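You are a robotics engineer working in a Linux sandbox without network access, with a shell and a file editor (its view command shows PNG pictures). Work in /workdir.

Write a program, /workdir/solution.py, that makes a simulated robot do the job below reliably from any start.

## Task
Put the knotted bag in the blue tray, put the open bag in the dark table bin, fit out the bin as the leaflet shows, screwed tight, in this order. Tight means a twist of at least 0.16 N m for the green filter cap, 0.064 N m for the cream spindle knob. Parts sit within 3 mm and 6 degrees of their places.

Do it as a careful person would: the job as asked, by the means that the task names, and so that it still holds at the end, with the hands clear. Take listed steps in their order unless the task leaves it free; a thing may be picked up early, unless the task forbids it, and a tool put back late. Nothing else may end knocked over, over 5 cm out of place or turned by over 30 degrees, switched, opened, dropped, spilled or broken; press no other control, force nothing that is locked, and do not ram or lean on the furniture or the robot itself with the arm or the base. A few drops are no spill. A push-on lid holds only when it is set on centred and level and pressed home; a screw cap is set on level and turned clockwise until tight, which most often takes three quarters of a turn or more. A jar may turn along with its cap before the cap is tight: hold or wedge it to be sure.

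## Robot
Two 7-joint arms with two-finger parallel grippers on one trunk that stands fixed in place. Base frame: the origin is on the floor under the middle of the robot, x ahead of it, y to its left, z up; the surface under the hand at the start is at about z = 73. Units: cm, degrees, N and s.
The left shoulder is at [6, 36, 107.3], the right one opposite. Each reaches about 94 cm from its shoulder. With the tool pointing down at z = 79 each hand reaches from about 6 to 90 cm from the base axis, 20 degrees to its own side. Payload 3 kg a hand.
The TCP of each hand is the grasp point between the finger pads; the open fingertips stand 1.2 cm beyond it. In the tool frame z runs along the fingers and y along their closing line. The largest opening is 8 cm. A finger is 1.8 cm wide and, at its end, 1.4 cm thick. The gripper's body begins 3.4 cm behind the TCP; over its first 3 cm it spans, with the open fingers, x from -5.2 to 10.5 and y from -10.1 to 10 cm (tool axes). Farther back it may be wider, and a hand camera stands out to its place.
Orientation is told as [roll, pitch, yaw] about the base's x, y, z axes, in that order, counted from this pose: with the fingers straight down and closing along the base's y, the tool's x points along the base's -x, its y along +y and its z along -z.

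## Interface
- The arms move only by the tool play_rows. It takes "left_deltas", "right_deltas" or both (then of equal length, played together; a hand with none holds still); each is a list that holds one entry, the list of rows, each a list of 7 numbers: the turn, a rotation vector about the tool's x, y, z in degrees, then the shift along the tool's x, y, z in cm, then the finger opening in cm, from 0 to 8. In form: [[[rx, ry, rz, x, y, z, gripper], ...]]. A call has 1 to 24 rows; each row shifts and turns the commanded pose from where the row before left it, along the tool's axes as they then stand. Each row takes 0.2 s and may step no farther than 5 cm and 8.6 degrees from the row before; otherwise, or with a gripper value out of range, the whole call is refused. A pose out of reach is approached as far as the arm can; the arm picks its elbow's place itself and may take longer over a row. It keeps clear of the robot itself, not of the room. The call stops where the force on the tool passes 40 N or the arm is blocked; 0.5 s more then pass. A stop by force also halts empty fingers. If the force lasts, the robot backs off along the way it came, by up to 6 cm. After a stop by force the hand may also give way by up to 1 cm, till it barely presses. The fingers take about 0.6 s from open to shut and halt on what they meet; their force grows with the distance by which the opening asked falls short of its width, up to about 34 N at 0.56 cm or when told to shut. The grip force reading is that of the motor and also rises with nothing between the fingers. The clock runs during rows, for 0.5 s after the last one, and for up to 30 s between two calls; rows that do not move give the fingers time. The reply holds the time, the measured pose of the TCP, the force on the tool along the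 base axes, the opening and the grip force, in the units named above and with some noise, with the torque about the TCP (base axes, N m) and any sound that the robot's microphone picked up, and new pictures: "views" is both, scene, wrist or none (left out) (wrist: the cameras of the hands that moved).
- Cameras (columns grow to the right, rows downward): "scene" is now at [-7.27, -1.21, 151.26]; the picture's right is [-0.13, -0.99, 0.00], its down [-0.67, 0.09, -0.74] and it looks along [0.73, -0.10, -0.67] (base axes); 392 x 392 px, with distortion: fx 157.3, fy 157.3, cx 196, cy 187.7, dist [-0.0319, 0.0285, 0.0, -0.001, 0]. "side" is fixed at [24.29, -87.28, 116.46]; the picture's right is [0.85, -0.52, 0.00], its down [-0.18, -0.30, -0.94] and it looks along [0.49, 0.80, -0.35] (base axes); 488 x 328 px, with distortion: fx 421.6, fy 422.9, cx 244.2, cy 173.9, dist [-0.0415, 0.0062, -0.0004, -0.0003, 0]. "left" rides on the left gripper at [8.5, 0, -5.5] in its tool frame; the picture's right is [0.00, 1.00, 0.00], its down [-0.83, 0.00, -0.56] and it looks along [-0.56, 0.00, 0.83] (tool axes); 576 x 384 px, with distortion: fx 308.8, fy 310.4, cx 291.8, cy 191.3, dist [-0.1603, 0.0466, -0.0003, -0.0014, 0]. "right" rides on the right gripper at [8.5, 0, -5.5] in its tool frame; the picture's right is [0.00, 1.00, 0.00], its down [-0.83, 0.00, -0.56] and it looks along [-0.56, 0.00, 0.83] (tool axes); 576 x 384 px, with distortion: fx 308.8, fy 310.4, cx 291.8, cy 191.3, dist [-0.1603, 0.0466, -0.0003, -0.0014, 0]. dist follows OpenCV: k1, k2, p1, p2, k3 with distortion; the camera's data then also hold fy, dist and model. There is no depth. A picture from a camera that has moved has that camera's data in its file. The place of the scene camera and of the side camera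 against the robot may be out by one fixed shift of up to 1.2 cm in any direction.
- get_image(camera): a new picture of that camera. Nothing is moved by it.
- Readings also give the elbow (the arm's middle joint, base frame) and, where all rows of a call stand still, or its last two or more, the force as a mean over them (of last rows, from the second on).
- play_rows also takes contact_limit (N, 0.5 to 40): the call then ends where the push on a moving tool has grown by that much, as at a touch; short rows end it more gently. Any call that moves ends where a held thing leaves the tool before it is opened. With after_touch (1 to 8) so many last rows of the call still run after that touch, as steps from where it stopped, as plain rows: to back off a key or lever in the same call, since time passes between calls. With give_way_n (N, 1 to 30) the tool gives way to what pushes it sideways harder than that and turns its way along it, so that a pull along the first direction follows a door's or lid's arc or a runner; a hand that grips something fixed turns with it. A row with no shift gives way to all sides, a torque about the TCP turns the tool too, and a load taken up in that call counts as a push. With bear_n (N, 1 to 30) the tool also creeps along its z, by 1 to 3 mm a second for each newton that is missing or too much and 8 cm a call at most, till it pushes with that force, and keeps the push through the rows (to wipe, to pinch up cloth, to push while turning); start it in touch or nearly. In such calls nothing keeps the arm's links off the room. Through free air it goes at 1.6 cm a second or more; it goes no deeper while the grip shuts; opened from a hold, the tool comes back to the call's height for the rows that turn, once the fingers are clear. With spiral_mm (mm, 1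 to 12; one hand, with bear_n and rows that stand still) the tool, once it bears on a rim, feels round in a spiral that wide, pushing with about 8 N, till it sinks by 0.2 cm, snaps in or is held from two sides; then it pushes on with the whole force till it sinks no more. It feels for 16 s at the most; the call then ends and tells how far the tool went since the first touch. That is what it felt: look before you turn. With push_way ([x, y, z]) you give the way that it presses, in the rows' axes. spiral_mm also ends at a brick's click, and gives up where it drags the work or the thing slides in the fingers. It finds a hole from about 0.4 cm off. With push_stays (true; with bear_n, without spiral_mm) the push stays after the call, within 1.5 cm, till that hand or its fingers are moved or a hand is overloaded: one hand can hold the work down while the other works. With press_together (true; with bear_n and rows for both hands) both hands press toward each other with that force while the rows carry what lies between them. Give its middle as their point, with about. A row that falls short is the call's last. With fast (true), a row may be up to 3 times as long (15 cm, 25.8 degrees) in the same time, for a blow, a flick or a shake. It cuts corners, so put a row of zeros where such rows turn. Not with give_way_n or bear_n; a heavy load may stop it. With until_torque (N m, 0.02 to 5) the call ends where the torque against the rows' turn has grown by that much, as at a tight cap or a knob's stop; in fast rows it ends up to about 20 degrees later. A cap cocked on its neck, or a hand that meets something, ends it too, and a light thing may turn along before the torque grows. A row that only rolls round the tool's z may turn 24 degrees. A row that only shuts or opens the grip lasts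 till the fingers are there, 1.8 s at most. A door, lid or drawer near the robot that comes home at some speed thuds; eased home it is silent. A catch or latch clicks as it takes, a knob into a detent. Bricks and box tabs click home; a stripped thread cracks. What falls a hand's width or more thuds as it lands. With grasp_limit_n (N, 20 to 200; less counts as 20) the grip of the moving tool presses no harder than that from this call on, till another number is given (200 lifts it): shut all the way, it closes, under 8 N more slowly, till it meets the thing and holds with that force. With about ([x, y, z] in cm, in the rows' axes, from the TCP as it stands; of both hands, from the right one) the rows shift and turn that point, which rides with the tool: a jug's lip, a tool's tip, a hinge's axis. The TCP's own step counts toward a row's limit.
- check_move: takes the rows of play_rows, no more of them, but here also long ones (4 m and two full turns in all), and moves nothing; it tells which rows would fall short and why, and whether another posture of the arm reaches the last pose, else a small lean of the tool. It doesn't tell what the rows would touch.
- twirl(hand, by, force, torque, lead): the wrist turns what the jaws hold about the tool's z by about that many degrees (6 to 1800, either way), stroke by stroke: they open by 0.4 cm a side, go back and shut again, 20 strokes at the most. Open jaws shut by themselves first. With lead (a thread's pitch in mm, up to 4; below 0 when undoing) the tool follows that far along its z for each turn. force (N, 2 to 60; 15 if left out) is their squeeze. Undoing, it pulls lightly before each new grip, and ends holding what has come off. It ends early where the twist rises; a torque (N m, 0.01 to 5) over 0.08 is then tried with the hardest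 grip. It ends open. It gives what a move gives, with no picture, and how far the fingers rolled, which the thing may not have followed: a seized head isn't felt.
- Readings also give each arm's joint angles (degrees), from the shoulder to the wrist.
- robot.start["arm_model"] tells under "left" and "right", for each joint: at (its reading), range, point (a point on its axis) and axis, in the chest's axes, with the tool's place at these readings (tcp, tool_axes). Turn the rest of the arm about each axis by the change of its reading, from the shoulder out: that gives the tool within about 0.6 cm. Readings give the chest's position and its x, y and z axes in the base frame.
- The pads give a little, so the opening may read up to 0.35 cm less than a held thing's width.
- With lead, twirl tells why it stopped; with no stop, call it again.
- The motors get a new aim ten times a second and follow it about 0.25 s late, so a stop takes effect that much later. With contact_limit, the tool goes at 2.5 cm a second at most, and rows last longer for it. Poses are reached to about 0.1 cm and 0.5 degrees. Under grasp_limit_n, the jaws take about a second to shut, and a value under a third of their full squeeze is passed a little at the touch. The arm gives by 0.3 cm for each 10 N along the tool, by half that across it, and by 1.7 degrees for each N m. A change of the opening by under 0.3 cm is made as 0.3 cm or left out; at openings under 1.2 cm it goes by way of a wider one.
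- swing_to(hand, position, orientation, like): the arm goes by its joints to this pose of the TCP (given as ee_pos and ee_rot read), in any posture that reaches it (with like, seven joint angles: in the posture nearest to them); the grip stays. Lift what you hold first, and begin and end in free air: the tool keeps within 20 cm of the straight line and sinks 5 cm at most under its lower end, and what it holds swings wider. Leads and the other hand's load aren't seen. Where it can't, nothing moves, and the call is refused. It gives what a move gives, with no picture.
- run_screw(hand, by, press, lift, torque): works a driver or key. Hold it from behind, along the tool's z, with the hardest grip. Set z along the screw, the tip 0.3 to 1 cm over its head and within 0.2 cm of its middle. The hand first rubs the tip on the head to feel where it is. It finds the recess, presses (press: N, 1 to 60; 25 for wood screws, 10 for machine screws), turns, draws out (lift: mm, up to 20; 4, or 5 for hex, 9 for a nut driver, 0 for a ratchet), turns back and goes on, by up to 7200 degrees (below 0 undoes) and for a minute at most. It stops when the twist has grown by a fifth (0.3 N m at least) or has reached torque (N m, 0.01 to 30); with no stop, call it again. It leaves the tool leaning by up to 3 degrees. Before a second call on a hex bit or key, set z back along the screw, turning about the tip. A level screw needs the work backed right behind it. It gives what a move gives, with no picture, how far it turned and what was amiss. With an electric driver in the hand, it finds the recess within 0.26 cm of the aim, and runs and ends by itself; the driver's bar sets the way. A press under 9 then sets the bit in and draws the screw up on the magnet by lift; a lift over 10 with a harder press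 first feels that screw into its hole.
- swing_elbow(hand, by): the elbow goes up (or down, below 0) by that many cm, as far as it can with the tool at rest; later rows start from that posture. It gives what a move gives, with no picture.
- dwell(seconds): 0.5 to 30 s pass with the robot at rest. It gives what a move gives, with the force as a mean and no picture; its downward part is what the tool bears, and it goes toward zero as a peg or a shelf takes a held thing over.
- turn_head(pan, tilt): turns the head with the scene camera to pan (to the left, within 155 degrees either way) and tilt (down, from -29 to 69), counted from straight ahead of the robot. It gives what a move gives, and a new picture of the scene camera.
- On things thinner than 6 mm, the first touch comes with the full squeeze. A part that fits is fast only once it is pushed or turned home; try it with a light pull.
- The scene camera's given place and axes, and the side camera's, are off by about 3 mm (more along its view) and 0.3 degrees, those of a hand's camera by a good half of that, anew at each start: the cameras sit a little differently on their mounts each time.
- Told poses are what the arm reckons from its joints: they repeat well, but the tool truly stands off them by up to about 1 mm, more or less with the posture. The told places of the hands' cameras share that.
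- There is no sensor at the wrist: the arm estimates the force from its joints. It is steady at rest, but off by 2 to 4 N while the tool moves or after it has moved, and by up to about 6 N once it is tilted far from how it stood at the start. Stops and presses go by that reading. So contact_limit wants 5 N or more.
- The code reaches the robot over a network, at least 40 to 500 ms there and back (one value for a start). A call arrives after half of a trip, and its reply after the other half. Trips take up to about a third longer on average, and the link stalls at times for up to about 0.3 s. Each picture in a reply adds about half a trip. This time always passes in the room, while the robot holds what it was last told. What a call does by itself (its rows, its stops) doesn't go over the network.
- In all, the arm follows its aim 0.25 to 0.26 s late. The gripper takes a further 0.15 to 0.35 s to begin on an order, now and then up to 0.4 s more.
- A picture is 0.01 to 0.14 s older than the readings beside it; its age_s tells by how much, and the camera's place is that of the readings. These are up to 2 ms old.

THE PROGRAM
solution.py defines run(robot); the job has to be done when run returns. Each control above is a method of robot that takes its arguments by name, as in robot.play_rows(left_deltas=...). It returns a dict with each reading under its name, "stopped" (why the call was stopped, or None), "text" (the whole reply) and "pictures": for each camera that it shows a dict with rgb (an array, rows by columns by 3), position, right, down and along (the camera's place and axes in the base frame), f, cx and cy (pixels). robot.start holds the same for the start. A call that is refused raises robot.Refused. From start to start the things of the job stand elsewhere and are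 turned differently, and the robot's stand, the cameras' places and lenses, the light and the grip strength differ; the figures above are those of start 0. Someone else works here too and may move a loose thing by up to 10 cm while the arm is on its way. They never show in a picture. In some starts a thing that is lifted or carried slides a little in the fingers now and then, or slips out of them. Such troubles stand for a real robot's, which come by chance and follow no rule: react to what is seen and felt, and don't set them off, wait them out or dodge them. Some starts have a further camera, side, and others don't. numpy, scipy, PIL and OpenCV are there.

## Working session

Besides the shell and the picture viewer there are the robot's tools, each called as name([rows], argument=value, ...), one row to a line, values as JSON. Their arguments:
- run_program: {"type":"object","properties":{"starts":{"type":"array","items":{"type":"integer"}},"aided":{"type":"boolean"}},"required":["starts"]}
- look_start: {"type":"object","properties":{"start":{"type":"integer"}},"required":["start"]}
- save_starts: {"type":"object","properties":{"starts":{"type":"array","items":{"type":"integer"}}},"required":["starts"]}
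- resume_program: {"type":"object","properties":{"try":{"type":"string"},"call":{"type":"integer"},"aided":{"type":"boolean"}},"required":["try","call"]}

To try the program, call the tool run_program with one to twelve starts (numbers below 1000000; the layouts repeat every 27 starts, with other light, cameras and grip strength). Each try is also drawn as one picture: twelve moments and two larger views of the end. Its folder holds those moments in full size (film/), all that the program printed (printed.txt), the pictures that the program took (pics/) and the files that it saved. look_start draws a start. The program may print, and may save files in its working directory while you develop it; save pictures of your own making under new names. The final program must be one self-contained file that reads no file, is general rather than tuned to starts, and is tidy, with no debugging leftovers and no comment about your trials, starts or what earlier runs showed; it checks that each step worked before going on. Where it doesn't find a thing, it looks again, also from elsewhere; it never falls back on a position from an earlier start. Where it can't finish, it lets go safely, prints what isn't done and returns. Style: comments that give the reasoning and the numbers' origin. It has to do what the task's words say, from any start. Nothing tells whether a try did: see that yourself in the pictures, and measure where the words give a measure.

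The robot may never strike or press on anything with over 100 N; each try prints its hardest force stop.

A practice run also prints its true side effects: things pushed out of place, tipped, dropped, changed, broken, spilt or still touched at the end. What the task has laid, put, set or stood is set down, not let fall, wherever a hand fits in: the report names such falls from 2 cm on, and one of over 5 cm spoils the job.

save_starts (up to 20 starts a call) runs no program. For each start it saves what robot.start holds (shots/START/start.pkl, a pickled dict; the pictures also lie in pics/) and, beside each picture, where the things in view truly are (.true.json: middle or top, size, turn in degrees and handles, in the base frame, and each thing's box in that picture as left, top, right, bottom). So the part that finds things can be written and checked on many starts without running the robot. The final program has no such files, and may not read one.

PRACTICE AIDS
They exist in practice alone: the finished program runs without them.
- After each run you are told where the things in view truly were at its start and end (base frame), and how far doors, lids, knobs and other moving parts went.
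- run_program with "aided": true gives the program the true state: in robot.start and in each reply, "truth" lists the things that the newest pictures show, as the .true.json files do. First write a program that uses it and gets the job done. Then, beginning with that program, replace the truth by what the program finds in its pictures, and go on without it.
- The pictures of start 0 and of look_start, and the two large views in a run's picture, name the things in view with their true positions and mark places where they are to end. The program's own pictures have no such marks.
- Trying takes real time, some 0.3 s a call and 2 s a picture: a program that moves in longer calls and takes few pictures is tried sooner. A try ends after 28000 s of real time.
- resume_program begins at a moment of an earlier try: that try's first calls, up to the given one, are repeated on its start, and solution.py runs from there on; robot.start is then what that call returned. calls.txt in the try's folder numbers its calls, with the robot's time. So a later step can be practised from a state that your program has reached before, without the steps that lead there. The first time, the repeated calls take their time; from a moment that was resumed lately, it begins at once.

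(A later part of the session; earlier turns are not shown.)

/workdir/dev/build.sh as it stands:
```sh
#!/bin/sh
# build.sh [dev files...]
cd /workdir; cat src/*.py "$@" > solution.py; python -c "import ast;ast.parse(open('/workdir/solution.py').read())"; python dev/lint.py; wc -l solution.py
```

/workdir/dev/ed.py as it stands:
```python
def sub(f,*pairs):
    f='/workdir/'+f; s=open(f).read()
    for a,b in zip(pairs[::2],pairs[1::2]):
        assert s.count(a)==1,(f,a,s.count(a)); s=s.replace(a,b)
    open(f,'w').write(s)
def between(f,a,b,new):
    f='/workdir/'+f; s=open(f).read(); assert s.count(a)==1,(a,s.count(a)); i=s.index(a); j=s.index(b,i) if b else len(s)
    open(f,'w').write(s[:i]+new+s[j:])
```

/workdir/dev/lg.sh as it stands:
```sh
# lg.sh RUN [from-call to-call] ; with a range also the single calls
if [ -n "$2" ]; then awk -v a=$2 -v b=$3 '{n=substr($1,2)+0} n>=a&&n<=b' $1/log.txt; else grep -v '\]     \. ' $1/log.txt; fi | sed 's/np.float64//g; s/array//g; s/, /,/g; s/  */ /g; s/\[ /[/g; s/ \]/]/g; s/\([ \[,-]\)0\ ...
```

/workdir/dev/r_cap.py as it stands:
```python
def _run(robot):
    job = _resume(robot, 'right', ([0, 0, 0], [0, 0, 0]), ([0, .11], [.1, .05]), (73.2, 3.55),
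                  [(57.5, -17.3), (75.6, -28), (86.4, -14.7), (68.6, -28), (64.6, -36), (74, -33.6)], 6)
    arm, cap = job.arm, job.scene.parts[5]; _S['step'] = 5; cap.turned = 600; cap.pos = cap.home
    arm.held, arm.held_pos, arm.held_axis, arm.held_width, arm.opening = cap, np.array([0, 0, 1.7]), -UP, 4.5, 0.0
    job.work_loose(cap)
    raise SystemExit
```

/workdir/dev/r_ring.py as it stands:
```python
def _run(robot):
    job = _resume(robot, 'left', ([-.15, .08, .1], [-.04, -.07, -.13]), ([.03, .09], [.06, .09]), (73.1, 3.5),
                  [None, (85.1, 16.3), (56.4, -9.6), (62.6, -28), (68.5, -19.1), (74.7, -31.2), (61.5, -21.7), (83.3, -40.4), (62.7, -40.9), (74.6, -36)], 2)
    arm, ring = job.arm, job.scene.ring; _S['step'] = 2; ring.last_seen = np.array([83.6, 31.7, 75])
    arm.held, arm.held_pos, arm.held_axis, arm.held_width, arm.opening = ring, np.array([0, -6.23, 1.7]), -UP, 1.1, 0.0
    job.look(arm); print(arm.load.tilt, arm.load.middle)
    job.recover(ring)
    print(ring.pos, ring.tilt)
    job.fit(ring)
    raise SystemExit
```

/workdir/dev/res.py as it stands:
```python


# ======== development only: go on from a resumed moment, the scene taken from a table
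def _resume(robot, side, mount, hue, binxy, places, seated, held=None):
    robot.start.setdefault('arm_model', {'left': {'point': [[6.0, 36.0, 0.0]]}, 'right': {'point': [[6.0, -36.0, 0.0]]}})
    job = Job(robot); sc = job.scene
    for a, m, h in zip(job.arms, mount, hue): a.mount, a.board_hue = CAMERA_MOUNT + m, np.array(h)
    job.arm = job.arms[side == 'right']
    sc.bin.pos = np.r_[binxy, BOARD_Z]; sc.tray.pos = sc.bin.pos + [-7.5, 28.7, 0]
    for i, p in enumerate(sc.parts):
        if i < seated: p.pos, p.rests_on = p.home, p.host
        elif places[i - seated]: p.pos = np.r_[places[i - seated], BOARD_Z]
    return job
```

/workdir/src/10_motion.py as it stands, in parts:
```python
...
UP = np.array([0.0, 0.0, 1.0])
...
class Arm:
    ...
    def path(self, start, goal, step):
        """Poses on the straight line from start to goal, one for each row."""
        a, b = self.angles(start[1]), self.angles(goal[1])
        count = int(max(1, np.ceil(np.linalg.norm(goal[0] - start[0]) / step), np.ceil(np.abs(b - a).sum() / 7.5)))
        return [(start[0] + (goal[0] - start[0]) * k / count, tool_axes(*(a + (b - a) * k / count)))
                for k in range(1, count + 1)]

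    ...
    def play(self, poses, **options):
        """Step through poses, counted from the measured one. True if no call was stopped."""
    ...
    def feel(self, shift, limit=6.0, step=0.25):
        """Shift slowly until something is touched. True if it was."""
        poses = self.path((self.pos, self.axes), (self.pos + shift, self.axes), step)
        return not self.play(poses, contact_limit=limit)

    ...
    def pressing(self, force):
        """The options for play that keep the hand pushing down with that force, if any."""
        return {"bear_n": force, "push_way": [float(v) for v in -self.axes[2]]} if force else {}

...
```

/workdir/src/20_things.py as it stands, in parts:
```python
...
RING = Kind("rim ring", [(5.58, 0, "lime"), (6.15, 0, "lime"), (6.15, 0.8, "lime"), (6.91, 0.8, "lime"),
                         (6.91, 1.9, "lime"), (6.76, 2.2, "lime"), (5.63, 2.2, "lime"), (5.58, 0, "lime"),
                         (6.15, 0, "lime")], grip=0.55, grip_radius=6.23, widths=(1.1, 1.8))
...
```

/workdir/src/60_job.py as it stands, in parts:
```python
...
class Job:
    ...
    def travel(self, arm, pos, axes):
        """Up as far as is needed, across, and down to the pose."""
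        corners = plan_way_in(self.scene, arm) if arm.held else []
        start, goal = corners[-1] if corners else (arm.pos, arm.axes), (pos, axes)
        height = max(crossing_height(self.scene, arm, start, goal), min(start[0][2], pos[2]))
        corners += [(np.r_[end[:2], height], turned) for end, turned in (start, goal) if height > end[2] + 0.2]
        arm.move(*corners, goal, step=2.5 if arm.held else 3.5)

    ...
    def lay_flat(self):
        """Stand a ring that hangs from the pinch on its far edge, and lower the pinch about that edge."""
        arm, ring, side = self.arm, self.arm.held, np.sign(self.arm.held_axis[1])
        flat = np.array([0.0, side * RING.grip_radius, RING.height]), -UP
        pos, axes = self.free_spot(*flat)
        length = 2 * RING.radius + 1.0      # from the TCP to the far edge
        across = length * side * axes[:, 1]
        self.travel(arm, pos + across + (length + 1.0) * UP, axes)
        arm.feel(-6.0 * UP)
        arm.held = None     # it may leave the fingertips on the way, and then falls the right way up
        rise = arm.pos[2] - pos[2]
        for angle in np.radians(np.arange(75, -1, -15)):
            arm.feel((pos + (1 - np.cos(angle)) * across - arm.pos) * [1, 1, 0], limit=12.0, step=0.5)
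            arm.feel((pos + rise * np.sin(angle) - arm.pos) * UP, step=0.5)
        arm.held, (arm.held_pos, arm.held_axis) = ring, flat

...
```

resume_program(try="025_start178", call=144, aided=true)

```text
start 178: the program ran to its end; ended at 313 s after 11 calls; force stops 0; side effects: none; picture: runs/037_start178/film.png
truly, at the start (base frame, cm): knotted bag middle [73.1, 3.5, 83.8], turned -90.0 degrees; carry tray top [65.6, 32.2, 74.3], turned -90.0 degrees; open bag middle [65.6, 18.0, 78.6]; green rim ring middle [84.2, 38.1, 75.0], turned -99.0 degrees; cream bin lid middle [85.1, 16.3, 75.7], turned -90.0 degrees; charcoal filter middle [57.2, -9.6, 75.0], turned 128.0 degrees; small bag roll middle [57.5, -17.3, 77.0], turned 74.0 degrees; small bag roll middle [75.6, -28.0, 77.0], turned -90.0 degrees; round wooden brush middle [64.6, -36.0, 77.7], turned -90.0 degrees; small scent bottle middle [74.0, -33.6, 78.8], turned -32.0 degrees; green filter cap middle [80.3, -39.8, 75.2], turned -6.0 degrees; cream spindle knob middle [86.4, -14.7, 74.8], turned -121.0 degrees; cream spindle knob middle [68.6, -28.0, 74.8], turned -90.0 degrees; blue tray middle [65.6, 32.2, 75.6], turned -90.0 degrees; dark table bin middle [73.1, -2.0, 81.2], turned -90.0 degrees; beige work board middle [74.1, -1.5, 73.4], turned -90.0 degrees
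truly, at the end (base frame, cm): knotted bag middle [65.6, 32.3, 82.6], turned -90.0 degrees; carry tray top [65.6, 32.2, 74.3], turned -90.0 degrees; open bag middle [72.6, 2.6, 80.2]; green rim ring middle [73.3, 3.6, 88.8], turned -113.0 degrees; cream bin lid middle [73.2, 3.6, 91.0], turned -135.0 degrees; charcoal filter middle [73.2, 3.6, 92.9], turned -166.0 degrees; small bag roll middle [57.5, -17.3, 77.0], turned 74.0 degrees; small bag roll middle [75.6, -28.0, 77.0], turned -90.0 degrees; round wooden brush middle [64.6, -36.0, 77.7], turned -90.0 degrees; small scent bottle middle [74.0, -33.6, 78.8], turned -32.0 degrees; green filter cap middle [73.2, 3.6, 93.1], turned 113.0 degrees; cream spindle knob middle [86.4, -14.7, 74.8], turned -121.0 degrees; cream spindle knob middle [68.6, -28.0, 74.8], turned -90.0 degrees; dark table bin middle [73.2, -2.0, 81.2], turned -90.0 degrees; beige work board middle [74.1, -1.5, 73.4], turned -90.0 degrees; blue tray middle [65.6, 32.2, 75.6], turned -90.0 degrees
CRASH
```

```bash
cd /workdir && R=$(ls -d runs/*_start178 | tail -1); W=150 sh dev/lg.sh $R 0 50 | sed 's/ T \[.*\] w/ w/'
```

```text
[0 0s] leave 
[1 295s] . r 1 [73.33 3.75 93.82] [-1.1 .5 117.8] F [-4.2 -1.7 4.2] w 5.78 grasp_l=200
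[2 296s] . r 3 [73.37 3.59 95.73] [.1 .4 117.8] F [-1.6 -.8 -2.1] w 5.88
[3 297s] . r 1 [73.38 3.69 96.46] [-.4 .7 117.8] F [-1.5 .4 -.7] w 5.88
[4 298s] . r 1 [73.38 3.72 96.55] [-.4 .7 117.8] F [-2.1 .8 -.1] w 4.87 grasp_l=200
[5 302s] . r 16 [73.44 3.73 93.93] [-.8 .6 117.6] F [-3.8 -1.9 3.] w 4.87 contact=12.0 TOUCH
[5 302s] leave 
[6 303s] . r 1 [73.45 3.77 94.13] [-.9 .9 117.5] F [-4.7 -1.6 4.7] w 5.78 grasp_l=200
[7 307s] . r 16 [73.58 3.45 91.89] [-.3 .7 118.3] F [-1.4 -1.3 13.1] w 5.9 bear_n=15.0
[7 307s] leave 
[8 309s] . r 1 [73.59 3.41 91.91] [-.2 .6 118.2] F [-.4 -.7 .7] w 6.89 grasp_l=200
[9 310s] . r 5 [73.26 3.86 95.72] [-1. .4 117.8] F [-1.1 .4 -.5] w 6.89
[10 311s] . r 1 [73.34 3.73 96.37] [-.9 .4 117.9] F [-1. -.9 -1.2] w 6.89
[11 312s] . r 1 [73.37 3.72 96.43] [-.7 .8 117.9] F [-.8 . .4] w 3.98 grasp_l=200
[11 312s] Traceback (most recent call last):
 File "solution.py",line 1811,in run
 _run(_Spy(robot))
 ~~~~^^^^^^^^^^^^^
 File "solution.py",line 1836,in _run
 raise SystemExit
SystemExit

[11 312s] END cpu 1
```

```bash
cd /workdir && cat > /tmp/e.py <<'EOF'
exec(open('/workdir/dev/ed.py').read())
between('src/60_job.py', "        length = 2 * RING.radius + 1.0", "        arm.held, (arm.held_pos, arm.held_axis) = ring", '''        across = 1.8 * RING.grip_radius * side * axes[:, 1]
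        self.travel(arm, pos + across + (2 * RING.radius + 2.0) * UP, axes)
        arm.feel(-6.0 * UP)
        # The push keeps the edge from sliding along. If the ring leaves the pinch early, it falls the right way up.
        arm.play(arm.path((arm.pos, axes), (arm.pos - across, axes), 0.25), **arm.pressing(9.0))
        arm.feel((pos[2] - 0.7 - arm.pos[2]) * UP, step=0.5)
''')
sub('src/60_job.py', "        arm.held, (arm.held_pos, arm.held_axis) = ring, flat", "        arm.held_pos, arm.held_axis = flat",
"arm, ring, side = self.arm, self.arm.held, np.sign", "arm, side = self.arm, np.sign")
EOF
python /tmp/e.py; sh dev/build.sh dev/hook.py dev/res.py dev/r_ring.py
```

```text
1836 solution.py
```

resume_program(try="025_start181", call=50, aided=true)

```text
start 181: the program ran to its end; ended at 120 s after 6 calls; force stops 0; side effects: none; picture: runs/038_start181/film.png
truly, at the start (base frame, cm): knotted bag middle [73.1, 3.5, 83.8], turned -90.0 degrees; carry tray top [65.6, 32.2, 74.3], turned -90.0 degrees; open bag middle [65.6, 18.0, 78.6]; green rim ring middle [83.6, 31.7, 75.0], turned -90.0 degrees; cream bin lid middle [85.1, 16.3, 75.7], turned -90.0 degrees; charcoal filter middle [56.4, -9.6, 75.0], turned -94.0 degrees; small bag roll middle [68.5, -19.1, 77.0], turned -18.0 degrees; small bag roll middle [74.7, -31.2, 77.0], turned 177.0 degrees; round wooden brush middle [62.7, -40.9, 77.7], turned -15.0 degrees; small scent bottle middle [74.6, -36.0, 78.8], turned -90.0 degrees; green filter cap middle [62.6, -28.0, 75.2], turned -90.0 degrees; cream spindle knob middle [61.5, -21.7, 74.8], turned 165.0 degrees; cream spindle knob middle [83.3, -40.4, 74.8], turned -92.0 degrees; dark table bin middle [73.1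, -2.0, 81.2], turned -90.0 degrees; blue tray middle [65.6, 32.2, 75.6], turned -90.0 degrees; beige work board middle [74.1, -1.5, 73.4], turned -90.0 degrees
truly, at the end (base frame, cm): knotted bag middle [65.6, 32.4, 82.6], turned -90.0 degrees; carry tray top [65.6, 32.2, 74.3], turned -90.0 degrees; open bag middle [72.4, 2.5, 80.2]; dark table bin top [73.1, 3.5, 75.5], turned -90.0 degrees; green rim ring middle [84.4, 30.8, 75.1], turned -114.0 degrees; cream bin lid middle [85.1, 16.1, 75.7], turned -89.0 degrees; charcoal filter middle [56.4, -9.6, 75.0], turned -94.0 degrees; small bag roll middle [68.5, -19.1, 77.0], turned -18.0 degrees; small bag roll middle [74.7, -31.2, 77.0], turned 177.0 degrees; round wooden brush middle [62.7, -40.9, 77.7], turned -15.0 degrees; small scent bottle middle [74.6, -36.0, 78.8], turned -90.0 degrees; green filter cap middle [62.6, -28.0, 75.2], turned -90.0 degrees; cream spindle knob middle [61.5, -21.7, 74.8], turned 165.0 degrees; cream spindle knob middle [83.3, -40.4, 74.8], turned -92.0 degrees; blue tray middle [65.6, 32.2, 75.6], turned -90.0 degrees; dark table bin middle [73.1, -2.0, 81.2], turned -90.0 degrees
90.19999970015905 [72.44 10.41 87.61]
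CRASH
```

```bash
cd /workdir && R=$(ls -d runs/*_start181 | tail -1); W=130 sh dev/lg.sh $R 4 9 | sed 's/ T \[.*\] w/ w/; s/pitch.*tilt/tilt/' | grep -v "views=wrist"; grep -i "TROUBLE" $R/log.txt
```

```text
[4 113s] . l 24 [80.71 25.12 88.47] [. .1 -9.7] F [1. -.5 -.2] w 1.33 contact=6.0 TOUCH
[5 118s] SLIDE rim ring [.06 -2.67 -.16] tilt 69 at [82.8 28.7 80.5] Fz 5.5
[5 118s] . l 24 [81.8 30.91 87.85] [-.8 -.4 -10.1] F [.1 -1.7 5.5] w 1.46 bear_n=9.0
[6 120s] SLIDE rim ring [-1.29 .59 4.37] tilt 2 at [84.4 30.8 75.2] Fz -.5
[6 120s] . l 21 [82.05 32.61 86.95] [-.3 -.1 -10.1] F [1.9 . -.5] w .0 bear_n=9.0 stopped in row 8 (left hand): 
[6 120s] TROUBLE the rim ring left the fingers
[6 120s] k); _S['dt'] = time.process_time() - t0
[6 120s] END cpu 1
[6 120s] TROUBLE the rim ring left the fingers
    raise Trouble(f"the {lost.name} left the fingers")
<run_path>.Trouble: the rim ring left the fingers
```

```bash
cd /workdir
sh dev/build.sh dev/hook.py; awk 'length > 120 {print FILENAME": "FNR}' src/*.py
```

```text
1813 solution.py
```

run_program(starts=[187,260,246,210,265,205,220,226,269,263,229,250], aided=true)

```text
start 187: the program ran to its end; ended at 1331 s after 594 calls; force stops 0; side effects: none; picture: runs/039_start187/film.png
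truly, at the start (base frame, cm): knotted bag middle [73.1, -6.5, 83.8], turned -90.0 degrees; carry tray top [65.6, 22.2, 74.3], turned -90.0 degrees; open bag middle [65.6, 8.0, 78.6]; green rim ring middle [84.0, 24.0, 75.0], turned -97.0 degrees; cream bin lid middle [85.1, 6.3, 75.7], turned -90.0 degrees; charcoal filter middle [60.1, -31.2, 75.0], turned 76.0 degrees; small bag roll middle [75.6, -30.0, 77.0], turned -90.0 degrees; small bag roll middle [75.6, -38.0, 77.0], turned -90.0 degrees; round wooden brush middle [64.6, -46.0, 77.7], turned -90.0 degrees; small scent bottle middle [73.5, -43.7, 78.8], turned 135.0 degrees; green filter cap middle [62.6, -38.0, 75.2], turned -90.0 degrees; cream spindle knob middle [88.1, -24.4, 74.8], turned -164.0 degrees; cream spindle knob middle [68.6, -38.0, 74.8], turned -90.0 degrees; dark table bin middle [73.1, -12.0, 81.2], turned -90.0 degrees; blue tray middle [65.6, 22.2, 75.6], turned -90.0 degrees; beige work board middle [74.1, -11.5, 73.4], turned -90.0 degrees
truly, at the end (base frame, cm): knotted bag middle [65.6, 22.3, 82.6], turned -96.0 degrees; carry tray top [65.7, 22.2, 74.3], turned -90.0 degrees; open bag middle [74.5, -6.5, 80.2]; green rim ring middle [73.4, -6.6, 88.8], turned -95.0 degrees; cream bin lid middle [73.4, -6.6, 91.0], turned -149.0 degrees; charcoal filter middle [73.3, -6.6, 92.9], turned 36.0 degrees; small bag roll middle [70.1, -16.8, 78.6], turned -111.0 degrees; small bag roll middle [76.5, -17.0, 78.6], turned -61.0 degrees; round wooden brush middle [69.8, -22.0, 79.3], turned -89.0 degrees; small scent bottle middle [76.6, -22.2, 80.4], turned 135.0 degrees; green filter cap middle [73.4, -6.6, 93.1], turned -140.0 degrees; cream spindle knob middle [70.0, -16.8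, 82.8], turned -95.0 degrees; cream spindle knob middle [76.6, -17.0, 82.8], turned 151.0 degrees; blue tray middle [65.7, 22.2, 75.6], turned -90.0 degrees
All parts are in place.

start 260: the program ran to its end; ended at 1103 s after 621 calls; force stops 0; side effects: none; picture: runs/039_start260/film.png
truly, at the start (base frame, cm): knotted bag middle [73.1, -6.5, 83.8], turned -90.0 degrees; carry tray top [65.6, 22.2, 74.3], turned -90.0 degrees; open bag middle [65.6, 8.0, 78.6]; green rim ring middle [82.4, 31.4, 74.7], turned 83.0 degrees; cream bin lid middle [85.1, 6.3, 75.7], turned -90.0 degrees; charcoal filter middle [60.6, -24.3, 75.0], turned 109.0 degrees; small bag roll middle [75.6, -30.0, 77.0], turned -90.0 degrees; small bag roll middle [75.6, -38.0, 77.0], turned -90.0 degrees; round wooden brush middle [61.9, -49.9, 77.7], turned 1.0 degrees; small scent bottle middle [74.6, -46.0, 78.8], turned -90.0 degrees; green filter cap middle [68.6, -31.3, 75.2], turned 85.0 degrees; cream spindle knob middle [58.3, -30.7, 74.8], turned 98.0 degrees; cream spindle knob middle [71.2, -51.6, 74.8], turned -13.0 degrees; blue tray middle [65.6, 22.2, 75.6], turned -90.0 degrees; dark table bin middle [73.1, -12.0, 81.2], turned -90.0 degrees; beige work board middle [74.1, -11.5, 73.4], turned -90.0 degrees
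truly, at the end (base frame, cm): knotted bag middle [65.6, 22.2, 82.6], turned -96.0 degrees; carry tray top [65.7, 22.2, 74.3], turned -90.0 degrees; open bag middle [74.4, -6.6, 80.2]; green rim ring middle [73.6, -6.7, 88.8], turned 59.0 degrees; cream bin lid middle [73.6, -6.7, 91.0], turned -153.0 degrees; charcoal filter middle [73.6, -6.6, 92.9], turned 46.0 degrees; small bag roll middle [70.1, -16.9, 78.6], turned -110.0 degrees; small bag roll middle [76.7, -17.0, 78.6], turned -92.0 degrees; round wooden brush middle [69.9, -22.2, 79.3], turned 2.0 degrees; small scent bottle middle [76.6, -22.4, 80.4], turned -90.0 degrees; green filter cap middle [73.6, -6.7, 93.1], turned -171.0 degrees; cream spindle knob middle [70.1, -16.9, 82.8], turned 97.0 degrees; cream spindle knob middle [76.7, -17.0, 82.8], turned 16.0 degrees; blue tray middle [65.7, 22.2, 75.6], turned -90.0 degrees
All parts are in place.

start 246: the program ran to its end; ended at 1325 s after 705 calls; force stops 0; side effects: none; picture: runs/039_start246/film.png
truly, at the start (base frame, cm): knotted bag middle [73.1, 8.5, 83.8], turned -90.0 degrees; carry tray top [65.6, 37.2, 74.3], turned -90.0 degrees; open bag middle [65.6, 23.0, 78.6]; green rim ring middle [85.0, 45.8, 74.8], turned -57.0 degrees; cream bin lid middle [85.1, 21.3, 75.7], turned -90.0 degrees; charcoal filter middle [57.2, -8.0, 75.0], turned -47.0 degrees; small bag roll middle [87.7, -10.3, 77.0], turned 6.0 degrees; small bag roll middle [74.3, -23.8, 77.0], turned -12.0 degrees; round wooden brush middle [64.6, -31.0, 77.7], turned -90.0 degrees; small scent bottle middle [74.6, -31.0, 78.8], turned -90.0 degrees; green filter cap middle [62.6, -23.0, 75.2], turned -90.0 degrees; cream spindle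 knob middle [57.2, -16.9, 74.8], turned 157.0 degrees; cream spindle knob middle [70.5, -16.5, 74.8], turned -69.0 degrees; blue tray middle [65.6, 37.2, 75.6], turned -90.0 degrees; dark table bin middle [73.1, 3.0, 81.2], turned -90.0 degrees; beige work board middle [74.1, 3.5, 73.4], turned -90.0 degrees
truly, at the end (base frame, cm): knotted bag middle [65.8, 37.2, 82.6], turned -90.0 degrees; carry tray top [65.7, 37.2, 74.3], turned -90.0 degrees; open bag middle [72.9, 7.6, 80.2]; green rim ring middle [73.8, 8.5, 88.8], turned -69.0 degrees; cream bin lid middle [73.8, 8.6, 91.0], turned -150.0 degrees; charcoal filter middle [73.8, 8.5, 92.9], turned -18.0 degrees; small bag roll middle [70.3, -1.7, 78.6], turned 106.0 degrees; small bag roll middle [76.8, -1.9, 78.6], turned -16.0 degrees; round wooden brush middle [70.1, -7.0, 79.3], turned -80.0 degrees; small scent bottle middle [76.7, -7.2, 80.4], turned -90.0 degrees; green filter cap middle [73.8, 8.6, 93.1], turned 16.0 degrees; cream spindle knob middle [76.8, -1.9, 82.8], turned 135.0 degrees; cream spindle knob middle [70.2, -1.8, 82.8], turned -86.0 degrees; blue tray middle [65.7, 37.2, 75.6], turned -90.0 degrees
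Trouble with the bag roll: the bag roll left the fingers.
Trouble with the bag roll: the bag roll left the fingers.
Trouble with the bag roll: the bag roll is no longer where it was.
All parts are in place.

start 210: the program ran to its end; ended at 873 s after 426 calls; force stops 0; side effects: none; picture: runs/039_start210/film.png
truly, at the start (base frame, cm): knotted bag middle [73.1, 3.5, 83.8], turned -90.0 degrees; carry tray top [65.6, 32.2, 74.3], turned -90.0 degrees; open bag middle [65.6, 18.0, 78.6]; green rim ring middle [85.7, 38.4, 75.0], turned 82.0 degrees; cream bin lid middle [85.1, 16.3, 75.7], turned -90.0 degrees; charcoal filter middle [85.1, -16.0, 75.0], turned -105.0 degrees; small bag roll middle [56.1, -17.0, 77.0], turned 31.0 degrees; small bag roll middle [75.6, -28.0, 77.0], turned -90.0 degrees; round wooden brush middle [67.2, -39.5, 77.7], turned -88.0 degrees; small scent bottle middle [74.6, -36.0, 78.8], turned -90.0 degrees; green filter cap middle [62.6, -28.0, 75.2], turned -90.0 degrees; cream spindle knob middle [61.3, -22.5, 74.8], turned 165.0 degrees; cream spindle knob middle [74.9, -41.4, 74.8], turned -165.0 degrees; blue tray middle [65.6, 32.2, 75.6], turned -90.0 degrees; dark table bin middle [73.1, -2.0, 81.2], turned -90.0 degrees; beige work board middle [74.1, -1.5, 73.4], turned -90.0 degrees
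truly, at the end (base frame, cm): knotted bag middle [65.6, 32.1, 82.6], turned -90.0 degrees; carry tray top [65.7, 32.2, 74.3], turned -90.0 degrees; open bag middle [72.6, 2.7, 80.2]; dark table bin top [73.3, 3.7, 75.5], turned -90.0 degrees; green rim ring middle [73.2, 3.7, 88.8], turned 45.0 degrees; cream bin lid middle [69.1, 6.4, 91.7], turned 102.0 degrees; charcoal filter middle [69.0, 6.4, 93.6], turned 90.0 degrees; small bag roll middle [56.1, -17.0, 77.0], turned 31.0 degrees; small bag roll middle [75.6, -28.0, 77.0], turned -90.0 degrees; round wooden brush middle [67.2, -39.5, 77.7], turned -88.0 degrees; small scent bottle middle [78.6, -40.5, 75.5], turned -134.0 degrees; green filter cap middle [69.1, 6.4, 93.8], turned -42.0 degrees; cream spindle knob middle [61.3, -22.5, 74.8], turned 165.0 degrees; cream spindle knob middle [74.9, -41.4, 74.8], turned -165.0 degrees; blue tray middle [65.7, 32.2, 75.6], turned -90.0 degrees
Trouble with the filter cap: the right hand does not get to its place.
Trouble with the filter cap: the filter cap clings to a finger.
Trouble with the filter cap: the filter cap is no longer where it was.
Trouble with the filter cap: the filter cap is no longer where it was.
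Trouble with the filter cap: the filter cap is no longer where it was.
Not done: filter cap, bag roll, bag roll, spindle knob, spindle knob, brush, scent bottle

start 265: the program ran to its end; ended at 1406 s after 743 calls; force stops 0; side effects: none; picture: runs/039_start265/film.png
truly, at the start (base frame, cm): knotted bag middle [73.1, 3.5, 83.8], turned -90.0 degrees; carry tray top [65.6, 32.2, 74.3], turned -90.0 degrees; open bag middle [65.6, 18.0, 78.6]; green rim ring middle [83.1, 34.7, 75.0], turned 124.0 degrees; cream bin lid middle [85.1, 16.3, 75.7], turned -90.0 degrees; charcoal filter middle [57.2, -41.3, 75.0], turned 27.0 degrees; small bag roll middle [65.2, -20.8, 77.0], turned 55.0 degrees; small bag roll middle [72.4, -29.8, 77.0], turned 139.0 degrees; round wooden brush middle [64.1, -40.4, 77.7], turned -166.0 degrees; small scent bottle middle [74.6, -36.0, 78.8], turned -90.0 degrees; green filter cap middle [62.6, -28.0, 75.2], turned -90.0 degrees; cream spindle knob middle [57.4, -18.6, 74.8], turned -20.0 degrees; cream spindle knob middle [75.6, -41.6, 74.8], turned 96.0 degrees; blue tray middle [65.6, 32.2, 75.6], turned -90.0 degrees; dark table bin middle [73.1, -2.0, 81.2], turned -90.0 degrees; beige work board middle [74.1, -1.5, 73.4], turned -90.0 degrees
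truly, at the end (base frame, cm): knotted bag middle [65.8, 32.2, 82.6], turned -90.0 degrees; carry tray top [65.7, 32.3, 74.3], turned -90.0 degrees; open bag middle [72.7, 2.7, 80.2]; dark table bin top [73.6, 3.5, 75.5], turned -92.0 degrees; green rim ring middle [73.7, 3.6, 88.8], turned 21.0 degrees; cream bin lid middle [73.7, 3.7, 91.0], turned 69.0 degrees; charcoal filter middle [73.7, 3.7, 92.9], turned 138.0 degrees; small bag roll middle [76.6, -6.8, 78.6], turned 54.0 degrees; small bag roll middle [70.1, -6.6, 78.6], turned 113.0 degrees; round wooden brush middle [69.8, -11.8, 79.3], turned -165.0 degrees; small scent bottle middle [76.5, -12.0, 80.4], turned -90.0 degrees; green filter cap middle [73.7, 3.7, 93.1], turned -110.0 degrees; cream spindle knob middle [76.6, -6.8, 82.8], turned -22.0 degrees; cream spindle knob middle [70.0, -6.6, 82.8], turned 99.0 degrees; blue tray middle [65.7, 32.3, 75.6], turned -90.0 degrees
Trouble with the filter cap: the right hand does not get to its place.
Trouble with the filter cap: the right hand does not get to its place.
Trouble with the bag roll: the bag roll is no longer where it was.
All parts are in place.

start 205: the program ran to its end; ended at 1593 s after 878 calls; force stops 0; side effects: none; picture: runs/039_start205/film.png
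truly, at the start (base frame, cm): knotted bag middle [73.1, 3.5, 83.8], turned -90.0 degrees; carry tray top [65.6, 32.2, 74.3], turned -90.0 degrees; open bag middle [65.6, 18.0, 78.6]; green rim ring middle [84.2, 38.1, 75.0], turned -99.0 degrees; cream bin lid middle [85.1, 16.3, 75.7], turned -90.0 degrees; charcoal filter middle [57.2, -9.6, 75.0], turned 128.0 degrees; small bag roll middle [57.5, -17.3, 77.0], turned 74.0 degrees; small bag roll middle [75.6, -28.0, 77.0], turned -90.0 degrees; round wooden brush middle [64.6, -36.0, 77.7], turned -90.0 degrees; small scent bottle middle [74.0, -33.6, 78.8], turned -32.0 degrees; green filter cap middle [80.3, -39.8, 75.2], turned -6.0 degrees; cream spindle knob middle [86.4, -14.7, 74.8], turned -121.0 degrees; cream spindle knob middle [68.6, -28.0, 74.8], turned -90.0 degrees; blue tray middle [65.6, 32.2, 75.6], turned -90.0 degrees; dark table bin middle [73.1, -2.0, 81.2], turned -90.0 degrees; beige work board middle [74.1, -1.5, 73.4], turned -90.0 degrees
truly, at the end (base frame, cm): knotted bag middle [65.7, 32.1, 82.6], turned -90.0 degrees; carry tray top [65.7, 32.2, 74.3], turned -90.0 degrees; open bag middle [72.6, 2.6, 80.2]; dark table bin top [73.6, 3.2, 75.5], turned -92.0 degrees; green rim ring middle [73.6, 3.3, 88.8], turned 155.0 degrees; cream bin lid middle [73.5, 3.3, 91.0], turned -81.0 degrees; charcoal filter middle [73.5, 3.3, 92.9], turned -115.0 degrees; small bag roll middle [76.4, -7.2, 78.6], turned 70.0 degrees; small bag roll middle [70.0, -6.9, 78.6], turned -86.0 degrees; round wooden brush middle [69.7, -12.1, 79.3], turned -90.0 degrees; small scent bottle middle [76.3, -12.4, 80.4], turned -152.0 degrees; green filter cap middle [73.5, 3.3, 93.1], turned -162.0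 degrees; cream spindle knob middle [69.9, -6.9, 82.8], turned -51.0 degrees; cream spindle knob middle [76.5, -7.1, 82.8], turned 136.0 degrees; blue tray middle [65.7, 32.2, 75.6], turned -90.0 degrees
Trouble with the filter cap: the right hand does not get to its place.
Trouble with the bag roll: the bag roll is no longer where it was.
Trouble with the bag roll: the bag roll is no longer where it was.
Trouble with the scent bottle: the bin is never where it was last seen.
Trouble with the scent bottle: the bin is never where it was last seen.
All parts are in place.

start 220: the program ran to its end; ended at 1401 s after 828 calls; force stops 0; side effects: none; picture: runs/039_start220/film.png
truly, at the start (base frame, cm): knotted bag middle [73.1, 3.5, 83.8], turned -90.0 degrees; carry tray top [65.6, 32.2, 74.3], turned -90.0 degrees; open bag middle [65.6, 18.0, 78.6]; green rim ring middle [86.6, 41.2, 74.8], turned -41.0 degrees; cream bin lid middle [85.1, 16.3, 75.7], turned -90.0 degrees; charcoal filter middle [66.0, -19.7, 75.0], turned 164.0 degrees; small bag roll middle [56.7, -18.5, 77.0], turned 144.0 degrees; small bag roll middle [75.6, -28.0, 77.0], turned -90.0 degrees; round wooden brush middle [68.1, -40.3, 77.7], turned -101.0 degrees; small scent bottle middle [74.6, -36.0, 78.8], turned -90.0 degrees; green filter cap middle [62.6, -28.0, 75.2], turned -90.0 degrees; cream spindle knob middle [71.5, -19.1, 74.8], turned -176.0 degrees; cream spindle knob middle [68.6, -28.0, 74.8], turned -90.0 degrees; blue tray middle [65.6, 32.2, 75.6], turned -90.0 degrees; dark table bin middle [73.1, -2.0, 81.2], turned -90.0 degrees; beige work board middle [74.1, -1.5, 73.4], turned -90.0 degrees
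truly, at the end (base frame, cm): knotted bag middle [65.7, 32.2, 82.6], turned -90.0 degrees; carry tray top [65.7, 32.2, 74.3], turned -90.0 degrees; open bag middle [72.7, 2.3, 80.2]; dark table bin top [73.5, 3.2, 75.5], turned -92.0 degrees; green rim ring middle [73.5, 3.3, 88.8], turned -65.0 degrees; cream bin lid middle [73.5, 3.3, 91.0], turned -151.0 degrees; charcoal filter middle [73.4, 3.4, 92.9], turned 89.0 degrees; small bag roll middle [69.9, -6.9, 78.6], turned 133.0 degrees; small bag roll middle [76.4, -7.1, 78.6], turned -97.0 degrees; round wooden brush middle [69.6, -12.1, 79.3], turned -102.0 degrees; small scent bottle middle [76.3, -12.5, 80.4], turned -161.0 degrees; green filter cap middle [73.5, 3.3, 93.1], turned -2.0 degrees; cream spindle knob middle [69.8, -6.9, 82.8], turned -161.0 degrees; cream spindle knob middle [76.4, -7.1, 82.8], turned 104.0 degrees; blue tray middle [65.7, 32.2, 75.6], turned -90.0 degrees
Trouble with the scent bottle: the scent bottle does not go into its seat.
All parts are in place.

start 226: the program ran to its end; ended at 1388 s after 690 calls; force stops 0; side effects: none; picture: runs/039_start226/film.png
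truly, at the start (base frame, cm): knotted bag middle [73.1, 3.5, 83.8], turned -90.0 degrees; carry tray top [65.6, 32.2, 74.3], turned -90.0 degrees; open bag middle [65.6, 18.0, 78.6]; green rim ring middle [85.9, 38.4, 75.0], turned -63.0 degrees; cream bin lid middle [85.1, 16.3, 75.7], turned -90.0 degrees; charcoal filter middle [57.3, -21.0, 75.0], turned -24.0 degrees; small bag roll middle [75.6, -20.0, 77.0], turned -90.0 degrees; small bag roll middle [70.8, -30.6, 77.0], turned 167.0 degrees; round wooden brush middle [64.6, -36.0, 77.7], turned -90.0 degrees; small scent bottle middle [72.7, -36.4, 78.8], turned 22.0 degrees; green filter cap middle [62.6, -28.0, 75.2], turned -90.0 degrees; cream spindle knob middle [62.5, -14.8, 74.8], turned -156.0 degrees; cream spindle knob middle [70.9, -25.5, 74.8], turned 170.0 degrees; blue tray middle [65.6, 32.2, 75.6], turned -90.0 degrees; dark table bin middle [73.1, -2.0, 81.2], turned -90.0 degrees; beige work board middle [74.1, -1.5, 73.4], turned -90.0 degrees
truly, at the end (base frame, cm): knotted bag middle [65.7, 32.4, 82.6], turned -90.0 degrees; carry tray top [65.7, 32.2, 74.3], turned -90.0 degrees; open bag middle [72.8, 2.3, 80.2]; dark table bin top [73.5, 3.2, 75.5], turned -91.0 degrees; green rim ring middle [73.4, 3.2, 88.8], turned -78.0 degrees; cream bin lid middle [73.4, 3.2, 91.0], turned -148.0 degrees; charcoal filter middle [73.5, 3.2, 93.1], turned -132.0 degrees; small bag roll middle [70.0, -6.9, 78.6], turned -101.0 degrees; small bag roll middle [76.5, -7.0, 78.6], turned -170.0 degrees; round wooden brush middle [69.8, -12.2, 79.3], turned -65.0 degrees; small scent bottle middle [76.5, -12.3, 80.4], turned 22.0 degrees; green filter cap middle [73.4, 3.2, 93.1], turned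 -127.0 degrees; cream spindle knob middle [76.6, -7.0, 82.8], turned 139.0 degrees; cream spindle knob middle [70.0, -6.9, 82.8], turned 54.0 degrees; blue tray middle [65.7, 32.2, 75.6], turned -90.0 degrees
Trouble with the bag roll: the bag roll is no longer where it was.
All parts are in place.

start 269: the program ran to its end; ended at 1868 s after 917 calls; force stops 0; side effects: none; picture: runs/039_start269/film.png
truly, at the start (base frame, cm): knotted bag middle [78.1, 8.5, 83.8], turned -90.0 degrees; carry tray top [70.6, 37.2, 74.3], turned -90.0 degrees; open bag middle [70.6, 23.0, 78.6]; green rim ring middle [88.8, 44.3, 75.0], turned -171.0 degrees; cream bin lid middle [90.1, 21.3, 75.7], turned -90.0 degrees; charcoal filter middle [67.6, -15.0, 75.0], turned -90.0 degrees; small bag roll middle [80.6, -15.0, 77.0], turned -90.0 degrees; small bag roll middle [80.6, -23.0, 77.0], turned -90.0 degrees; round wooden brush middle [69.6, -31.0, 77.7], turned -90.0 degrees; small scent bottle middle [79.6, -31.0, 78.8], turned -90.0 degrees; green filter cap middle [67.6, -23.0, 75.2], turned -90.0 degrees; cream spindle knob middle [64.0, -8.2, 74.8], turned -7.0 degrees; cream spindle knob middle [73.8, -17.6, 74.8], turned 16.0 degrees; blue tray middle [70.6, 37.2, 75.6], turned -90.0 degrees
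truly, at the end (base frame, cm): knotted bag middle [70.7, 37.3, 82.6], turned -91.0 degrees; carry tray top [70.7, 37.2, 74.3], turned -90.0 degrees; open bag middle [79.1, 7.4, 80.2]; dark table bin top [78.5, 8.1, 75.5], turned -92.0 degrees; green rim ring middle [78.5, 8.1, 88.8], turned -174.0 degrees; cream bin lid middle [78.5, 8.2, 91.0], turned -151.0 degrees; charcoal filter middle [78.6, 8.2, 93.0], turned 20.0 degrees; small bag roll middle [81.4, -2.3, 78.6], turned -78.0 degrees; small bag roll middle [74.9, -2.0, 78.6], turned 34.0 degrees; round wooden brush middle [74.7, -7.3, 79.3], turned -75.0 degrees; small scent bottle middle [81.3, -7.6, 80.4], turned -90.0 degrees; green filter cap middle [78.5, 8.2, 93.1], turned 30.0 degrees; cream spindle knob middle [81.4, -2.3, 82.8], turned -19.0 degrees; cream spindle knob middle [74.8, -2.0, 82.8], turned 30.0 degrees; blue tray middle [70.7, 37.2, 75.6], turned -90.0 degrees
All parts are in place.

start 263: the program ran to its end; ended at 1258 s after 631 calls; force stops 0; side effects: none; picture: runs/039_start263/film.png
truly, at the start (base frame, cm): knotted bag middle [73.1, 3.5, 83.8], turned -90.0 degrees; carry tray top [65.6, 32.2, 74.3], turned -90.0 degrees; open bag middle [65.6, 18.0, 78.6]; green rim ring middle [84.1, 34.2, 75.0], turned 146.0 degrees; cream bin lid middle [85.1, 16.3, 75.7], turned -90.0 degrees; charcoal filter middle [60.5, -41.4, 75.0], turned 36.0 degrees; small bag roll middle [61.8, -16.0, 77.0], turned -154.0 degrees; small bag roll middle [75.6, -28.0, 77.0], turned -90.0 degrees; round wooden brush middle [64.6, -36.0, 77.7], turned -90.0 degrees; small scent bottle middle [74.6, -36.0, 78.8], turned -90.0 degrees; green filter cap middle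 [62.6, -28.0, 75.2], turned -90.0 degrees; cream spindle knob middle [85.0, -14.6, 74.8], turned -22.0 degrees; cream spindle knob middle [68.5, -22.9, 74.8], turned 36.0 degrees; blue tray middle [65.6, 32.2, 75.6], turned -90.0 degrees; dark table bin middle [73.1, -2.0, 81.2], turned -90.0 degrees
truly, at the end (base frame, cm): knotted bag middle [65.7, 32.2, 82.6], turned -90.0 degrees; carry tray top [65.7, 32.2, 74.3], turned -90.0 degrees; open bag middle [72.5, 2.6, 80.2]; dark table bin top [73.5, 3.3, 75.5], turned -92.0 degrees; green rim ring middle [73.4, 3.3, 88.8], turned 139.0 degrees; cream bin lid middle [73.4, 3.3, 91.0], turned -142.0 degrees; charcoal filter middle [73.4, 3.3, 93.0], turned -5.0 degrees; small bag roll middle [70.0, -6.8, 78.6], turned -164.0 degrees; small bag roll middle [76.5, -7.1, 78.6], turned -97.0 degrees; round wooden brush middle [69.8, -12.2, 79.3], turned -75.0 degrees; small scent bottle middle [76.3, -12.4, 80.4], turned -90.0 degrees; green filter cap middle [73.4, 3.3, 93.1], turned -151.0 degrees; cream spindle knob middle [69.9, -6.9, 82.8], turned 22.0 degrees; cream spindle knob middle [76.5, -7.0, 82.8], turned 53.0 degrees; blue tray middle [65.7, 32.2, 75.6], turned -90.0 degrees
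Trouble with the bag roll: the bag roll left the fingers.
All parts are in place.

start 229: the program ran to its end; ended at 1274 s after 600 calls; force stops 0; side effects: none; picture: runs/039_start229/film.png
truly, at the start (base frame, cm): knotted bag middle [73.1, 3.5, 83.8], turned -90.0 degrees; carry tray top [65.6, 32.2, 74.3], turned -90.0 degrees; open bag middle [65.6, 18.0, 78.6]; green rim ring middle [85.3, 37.3, 75.0], turned 56.0 degrees; cream bin lid middle [85.1, 16.3, 75.7], turned -90.0 degrees; charcoal filter middle [60.0, -18.8, 75.0], turned 95.0 degrees; small bag roll middle [58.7, -8.8, 77.0], turned -77.0 degrees; small bag roll middle [75.6, -28.0, 77.0], turned -90.0 degrees; round wooden brush middle [64.6, -36.0, 77.7], turned -90.0 degrees; small scent bottle middle [70.6, -28.5, 78.8], turned -72.0 degrees; green filter cap middle [62.6, -28.0, 75.2], turned -90.0 degrees; cream spindle knob middle [68.6, -20.0, 74.8], turned -90.0 degrees; cream spindle knob middle [72.1, -41.5, 74.8], turned 29.0 degrees; blue tray middle [65.6, 32.2, 75.6], turned -90.0 degrees; dark table bin middle [73.1, -2.0, 81.2], turned -90.0 degrees; beige work board middle [74.1, -1.5, 73.4], turned -90.0 degrees
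truly, at the end (base frame, cm): knotted bag middle [65.7, 32.1, 82.6], turned -90.0 degrees; carry tray top [65.7, 32.2, 74.3], turned -90.0 degrees; open bag middle [72.7, 2.5, 80.2]; dark table bin top [73.4, 3.3, 75.5], turned -91.0 degrees; green rim ring middle [73.5, 3.4, 88.8], turned 54.0 degrees; cream bin lid middle [73.5, 3.5, 91.0], turned -143.0 degrees; charcoal filter middle [73.5, 3.6, 92.9], turned 9.0 degrees; small bag roll middle [76.5, -6.9, 78.6], turned -73.0 degrees; small bag roll middle [69.9, -6.8, 78.6], turned -166.0 degrees; round wooden brush middle [69.8, -12.0, 79.3], turned -90.0 degrees; small scent bottle middle [76.3, -12.3, 80.4], turned -72.0 degrees; green filter cap middle [73.5, 3.5, 93.1], turned 22.0 degrees; cream spindle knob middle [69.9, -6.8, 82.8], turned 160.0 degrees; cream spindle knob middle [76.5, -6.9, 82.8], turned 28.0 degrees; blue tray middle [65.7, 32.2, 75.6], turned -90.0 degrees
All parts are in place.

start 250: the program ran to its end; ended at 1505 s after 691 calls; force stops 0; side effects: none; picture: runs/039_start250/film.png
truly, at the start (base frame, cm): knotted bag middle [73.1, 8.5, 83.8], turned -90.0 degrees; carry tray top [65.6, 37.2, 74.3], turned -90.0 degrees; open bag middle [65.6, 23.0, 78.6]; green rim ring middle [84.0, 42.2, 75.0], turned -73.0 degrees; cream bin lid middle [85.1, 21.3, 75.7], turned -90.0 degrees; charcoal filter middle [60.0, -12.2, 75.0], turned -143.0 degrees; small bag roll middle [84.9, -10.6, 77.0], turned 179.0 degrees; small bag roll middle [75.6, -23.0, 77.0], turned -90.0 degrees; round wooden brush middle [67.1, -35.7, 77.7], turned 111.0 degrees; small scent bottle middle [74.1, -28.3, 78.8], turned 80.0 degrees; green filter cap middle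 [62.6, -23.0, 75.2], turned -90.0 degrees; cream spindle knob middle [68.6, -15.0, 74.8], turned -90.0 degrees; cream spindle knob middle [68.6, -23.0, 74.8], turned -90.0 degrees; blue tray middle [65.6, 37.2, 75.6], turned -90.0 degrees
truly, at the end (base frame, cm): knotted bag middle [65.7, 37.2, 82.6], turned -90.0 degrees; carry tray top [65.7, 37.2, 74.3], turned -90.0 degrees; open bag middle [72.4, 7.4, 80.2]; green rim ring middle [73.4, 8.1, 88.8], turned -131.0 degrees; cream bin lid middle [73.4, 8.1, 91.0], turned 74.0 degrees; charcoal filter middle [73.3, 8.1, 93.0], turned 145.0 degrees; small bag roll middle [76.4, -2.1, 78.6], turned -154.0 degrees; small bag roll middle [69.9, -2.1, 78.6], turned -129.0 degrees; round wooden brush middle [69.8, -7.3, 79.3], turned 111.0 degrees; small scent bottle middle [76.3, -7.5, 80.4], turned 80.0 degrees; green filter cap middle [73.4, 8.1, 93.1], turned -114.0 degrees; cream spindle knob middle [69.9, -2.0, 82.8], turned -70.0 degrees; cream spindle knob middle [76.5, -2.2, 82.8], turned 120.0 degrees; blue tray middle [65.7, 37.2, 75.6], turned -90.0 degrees
Trouble with the filter cap: the filter cap left the fingers.
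Trouble with the bag roll: the bag roll left the fingers.
All parts are in place.
```

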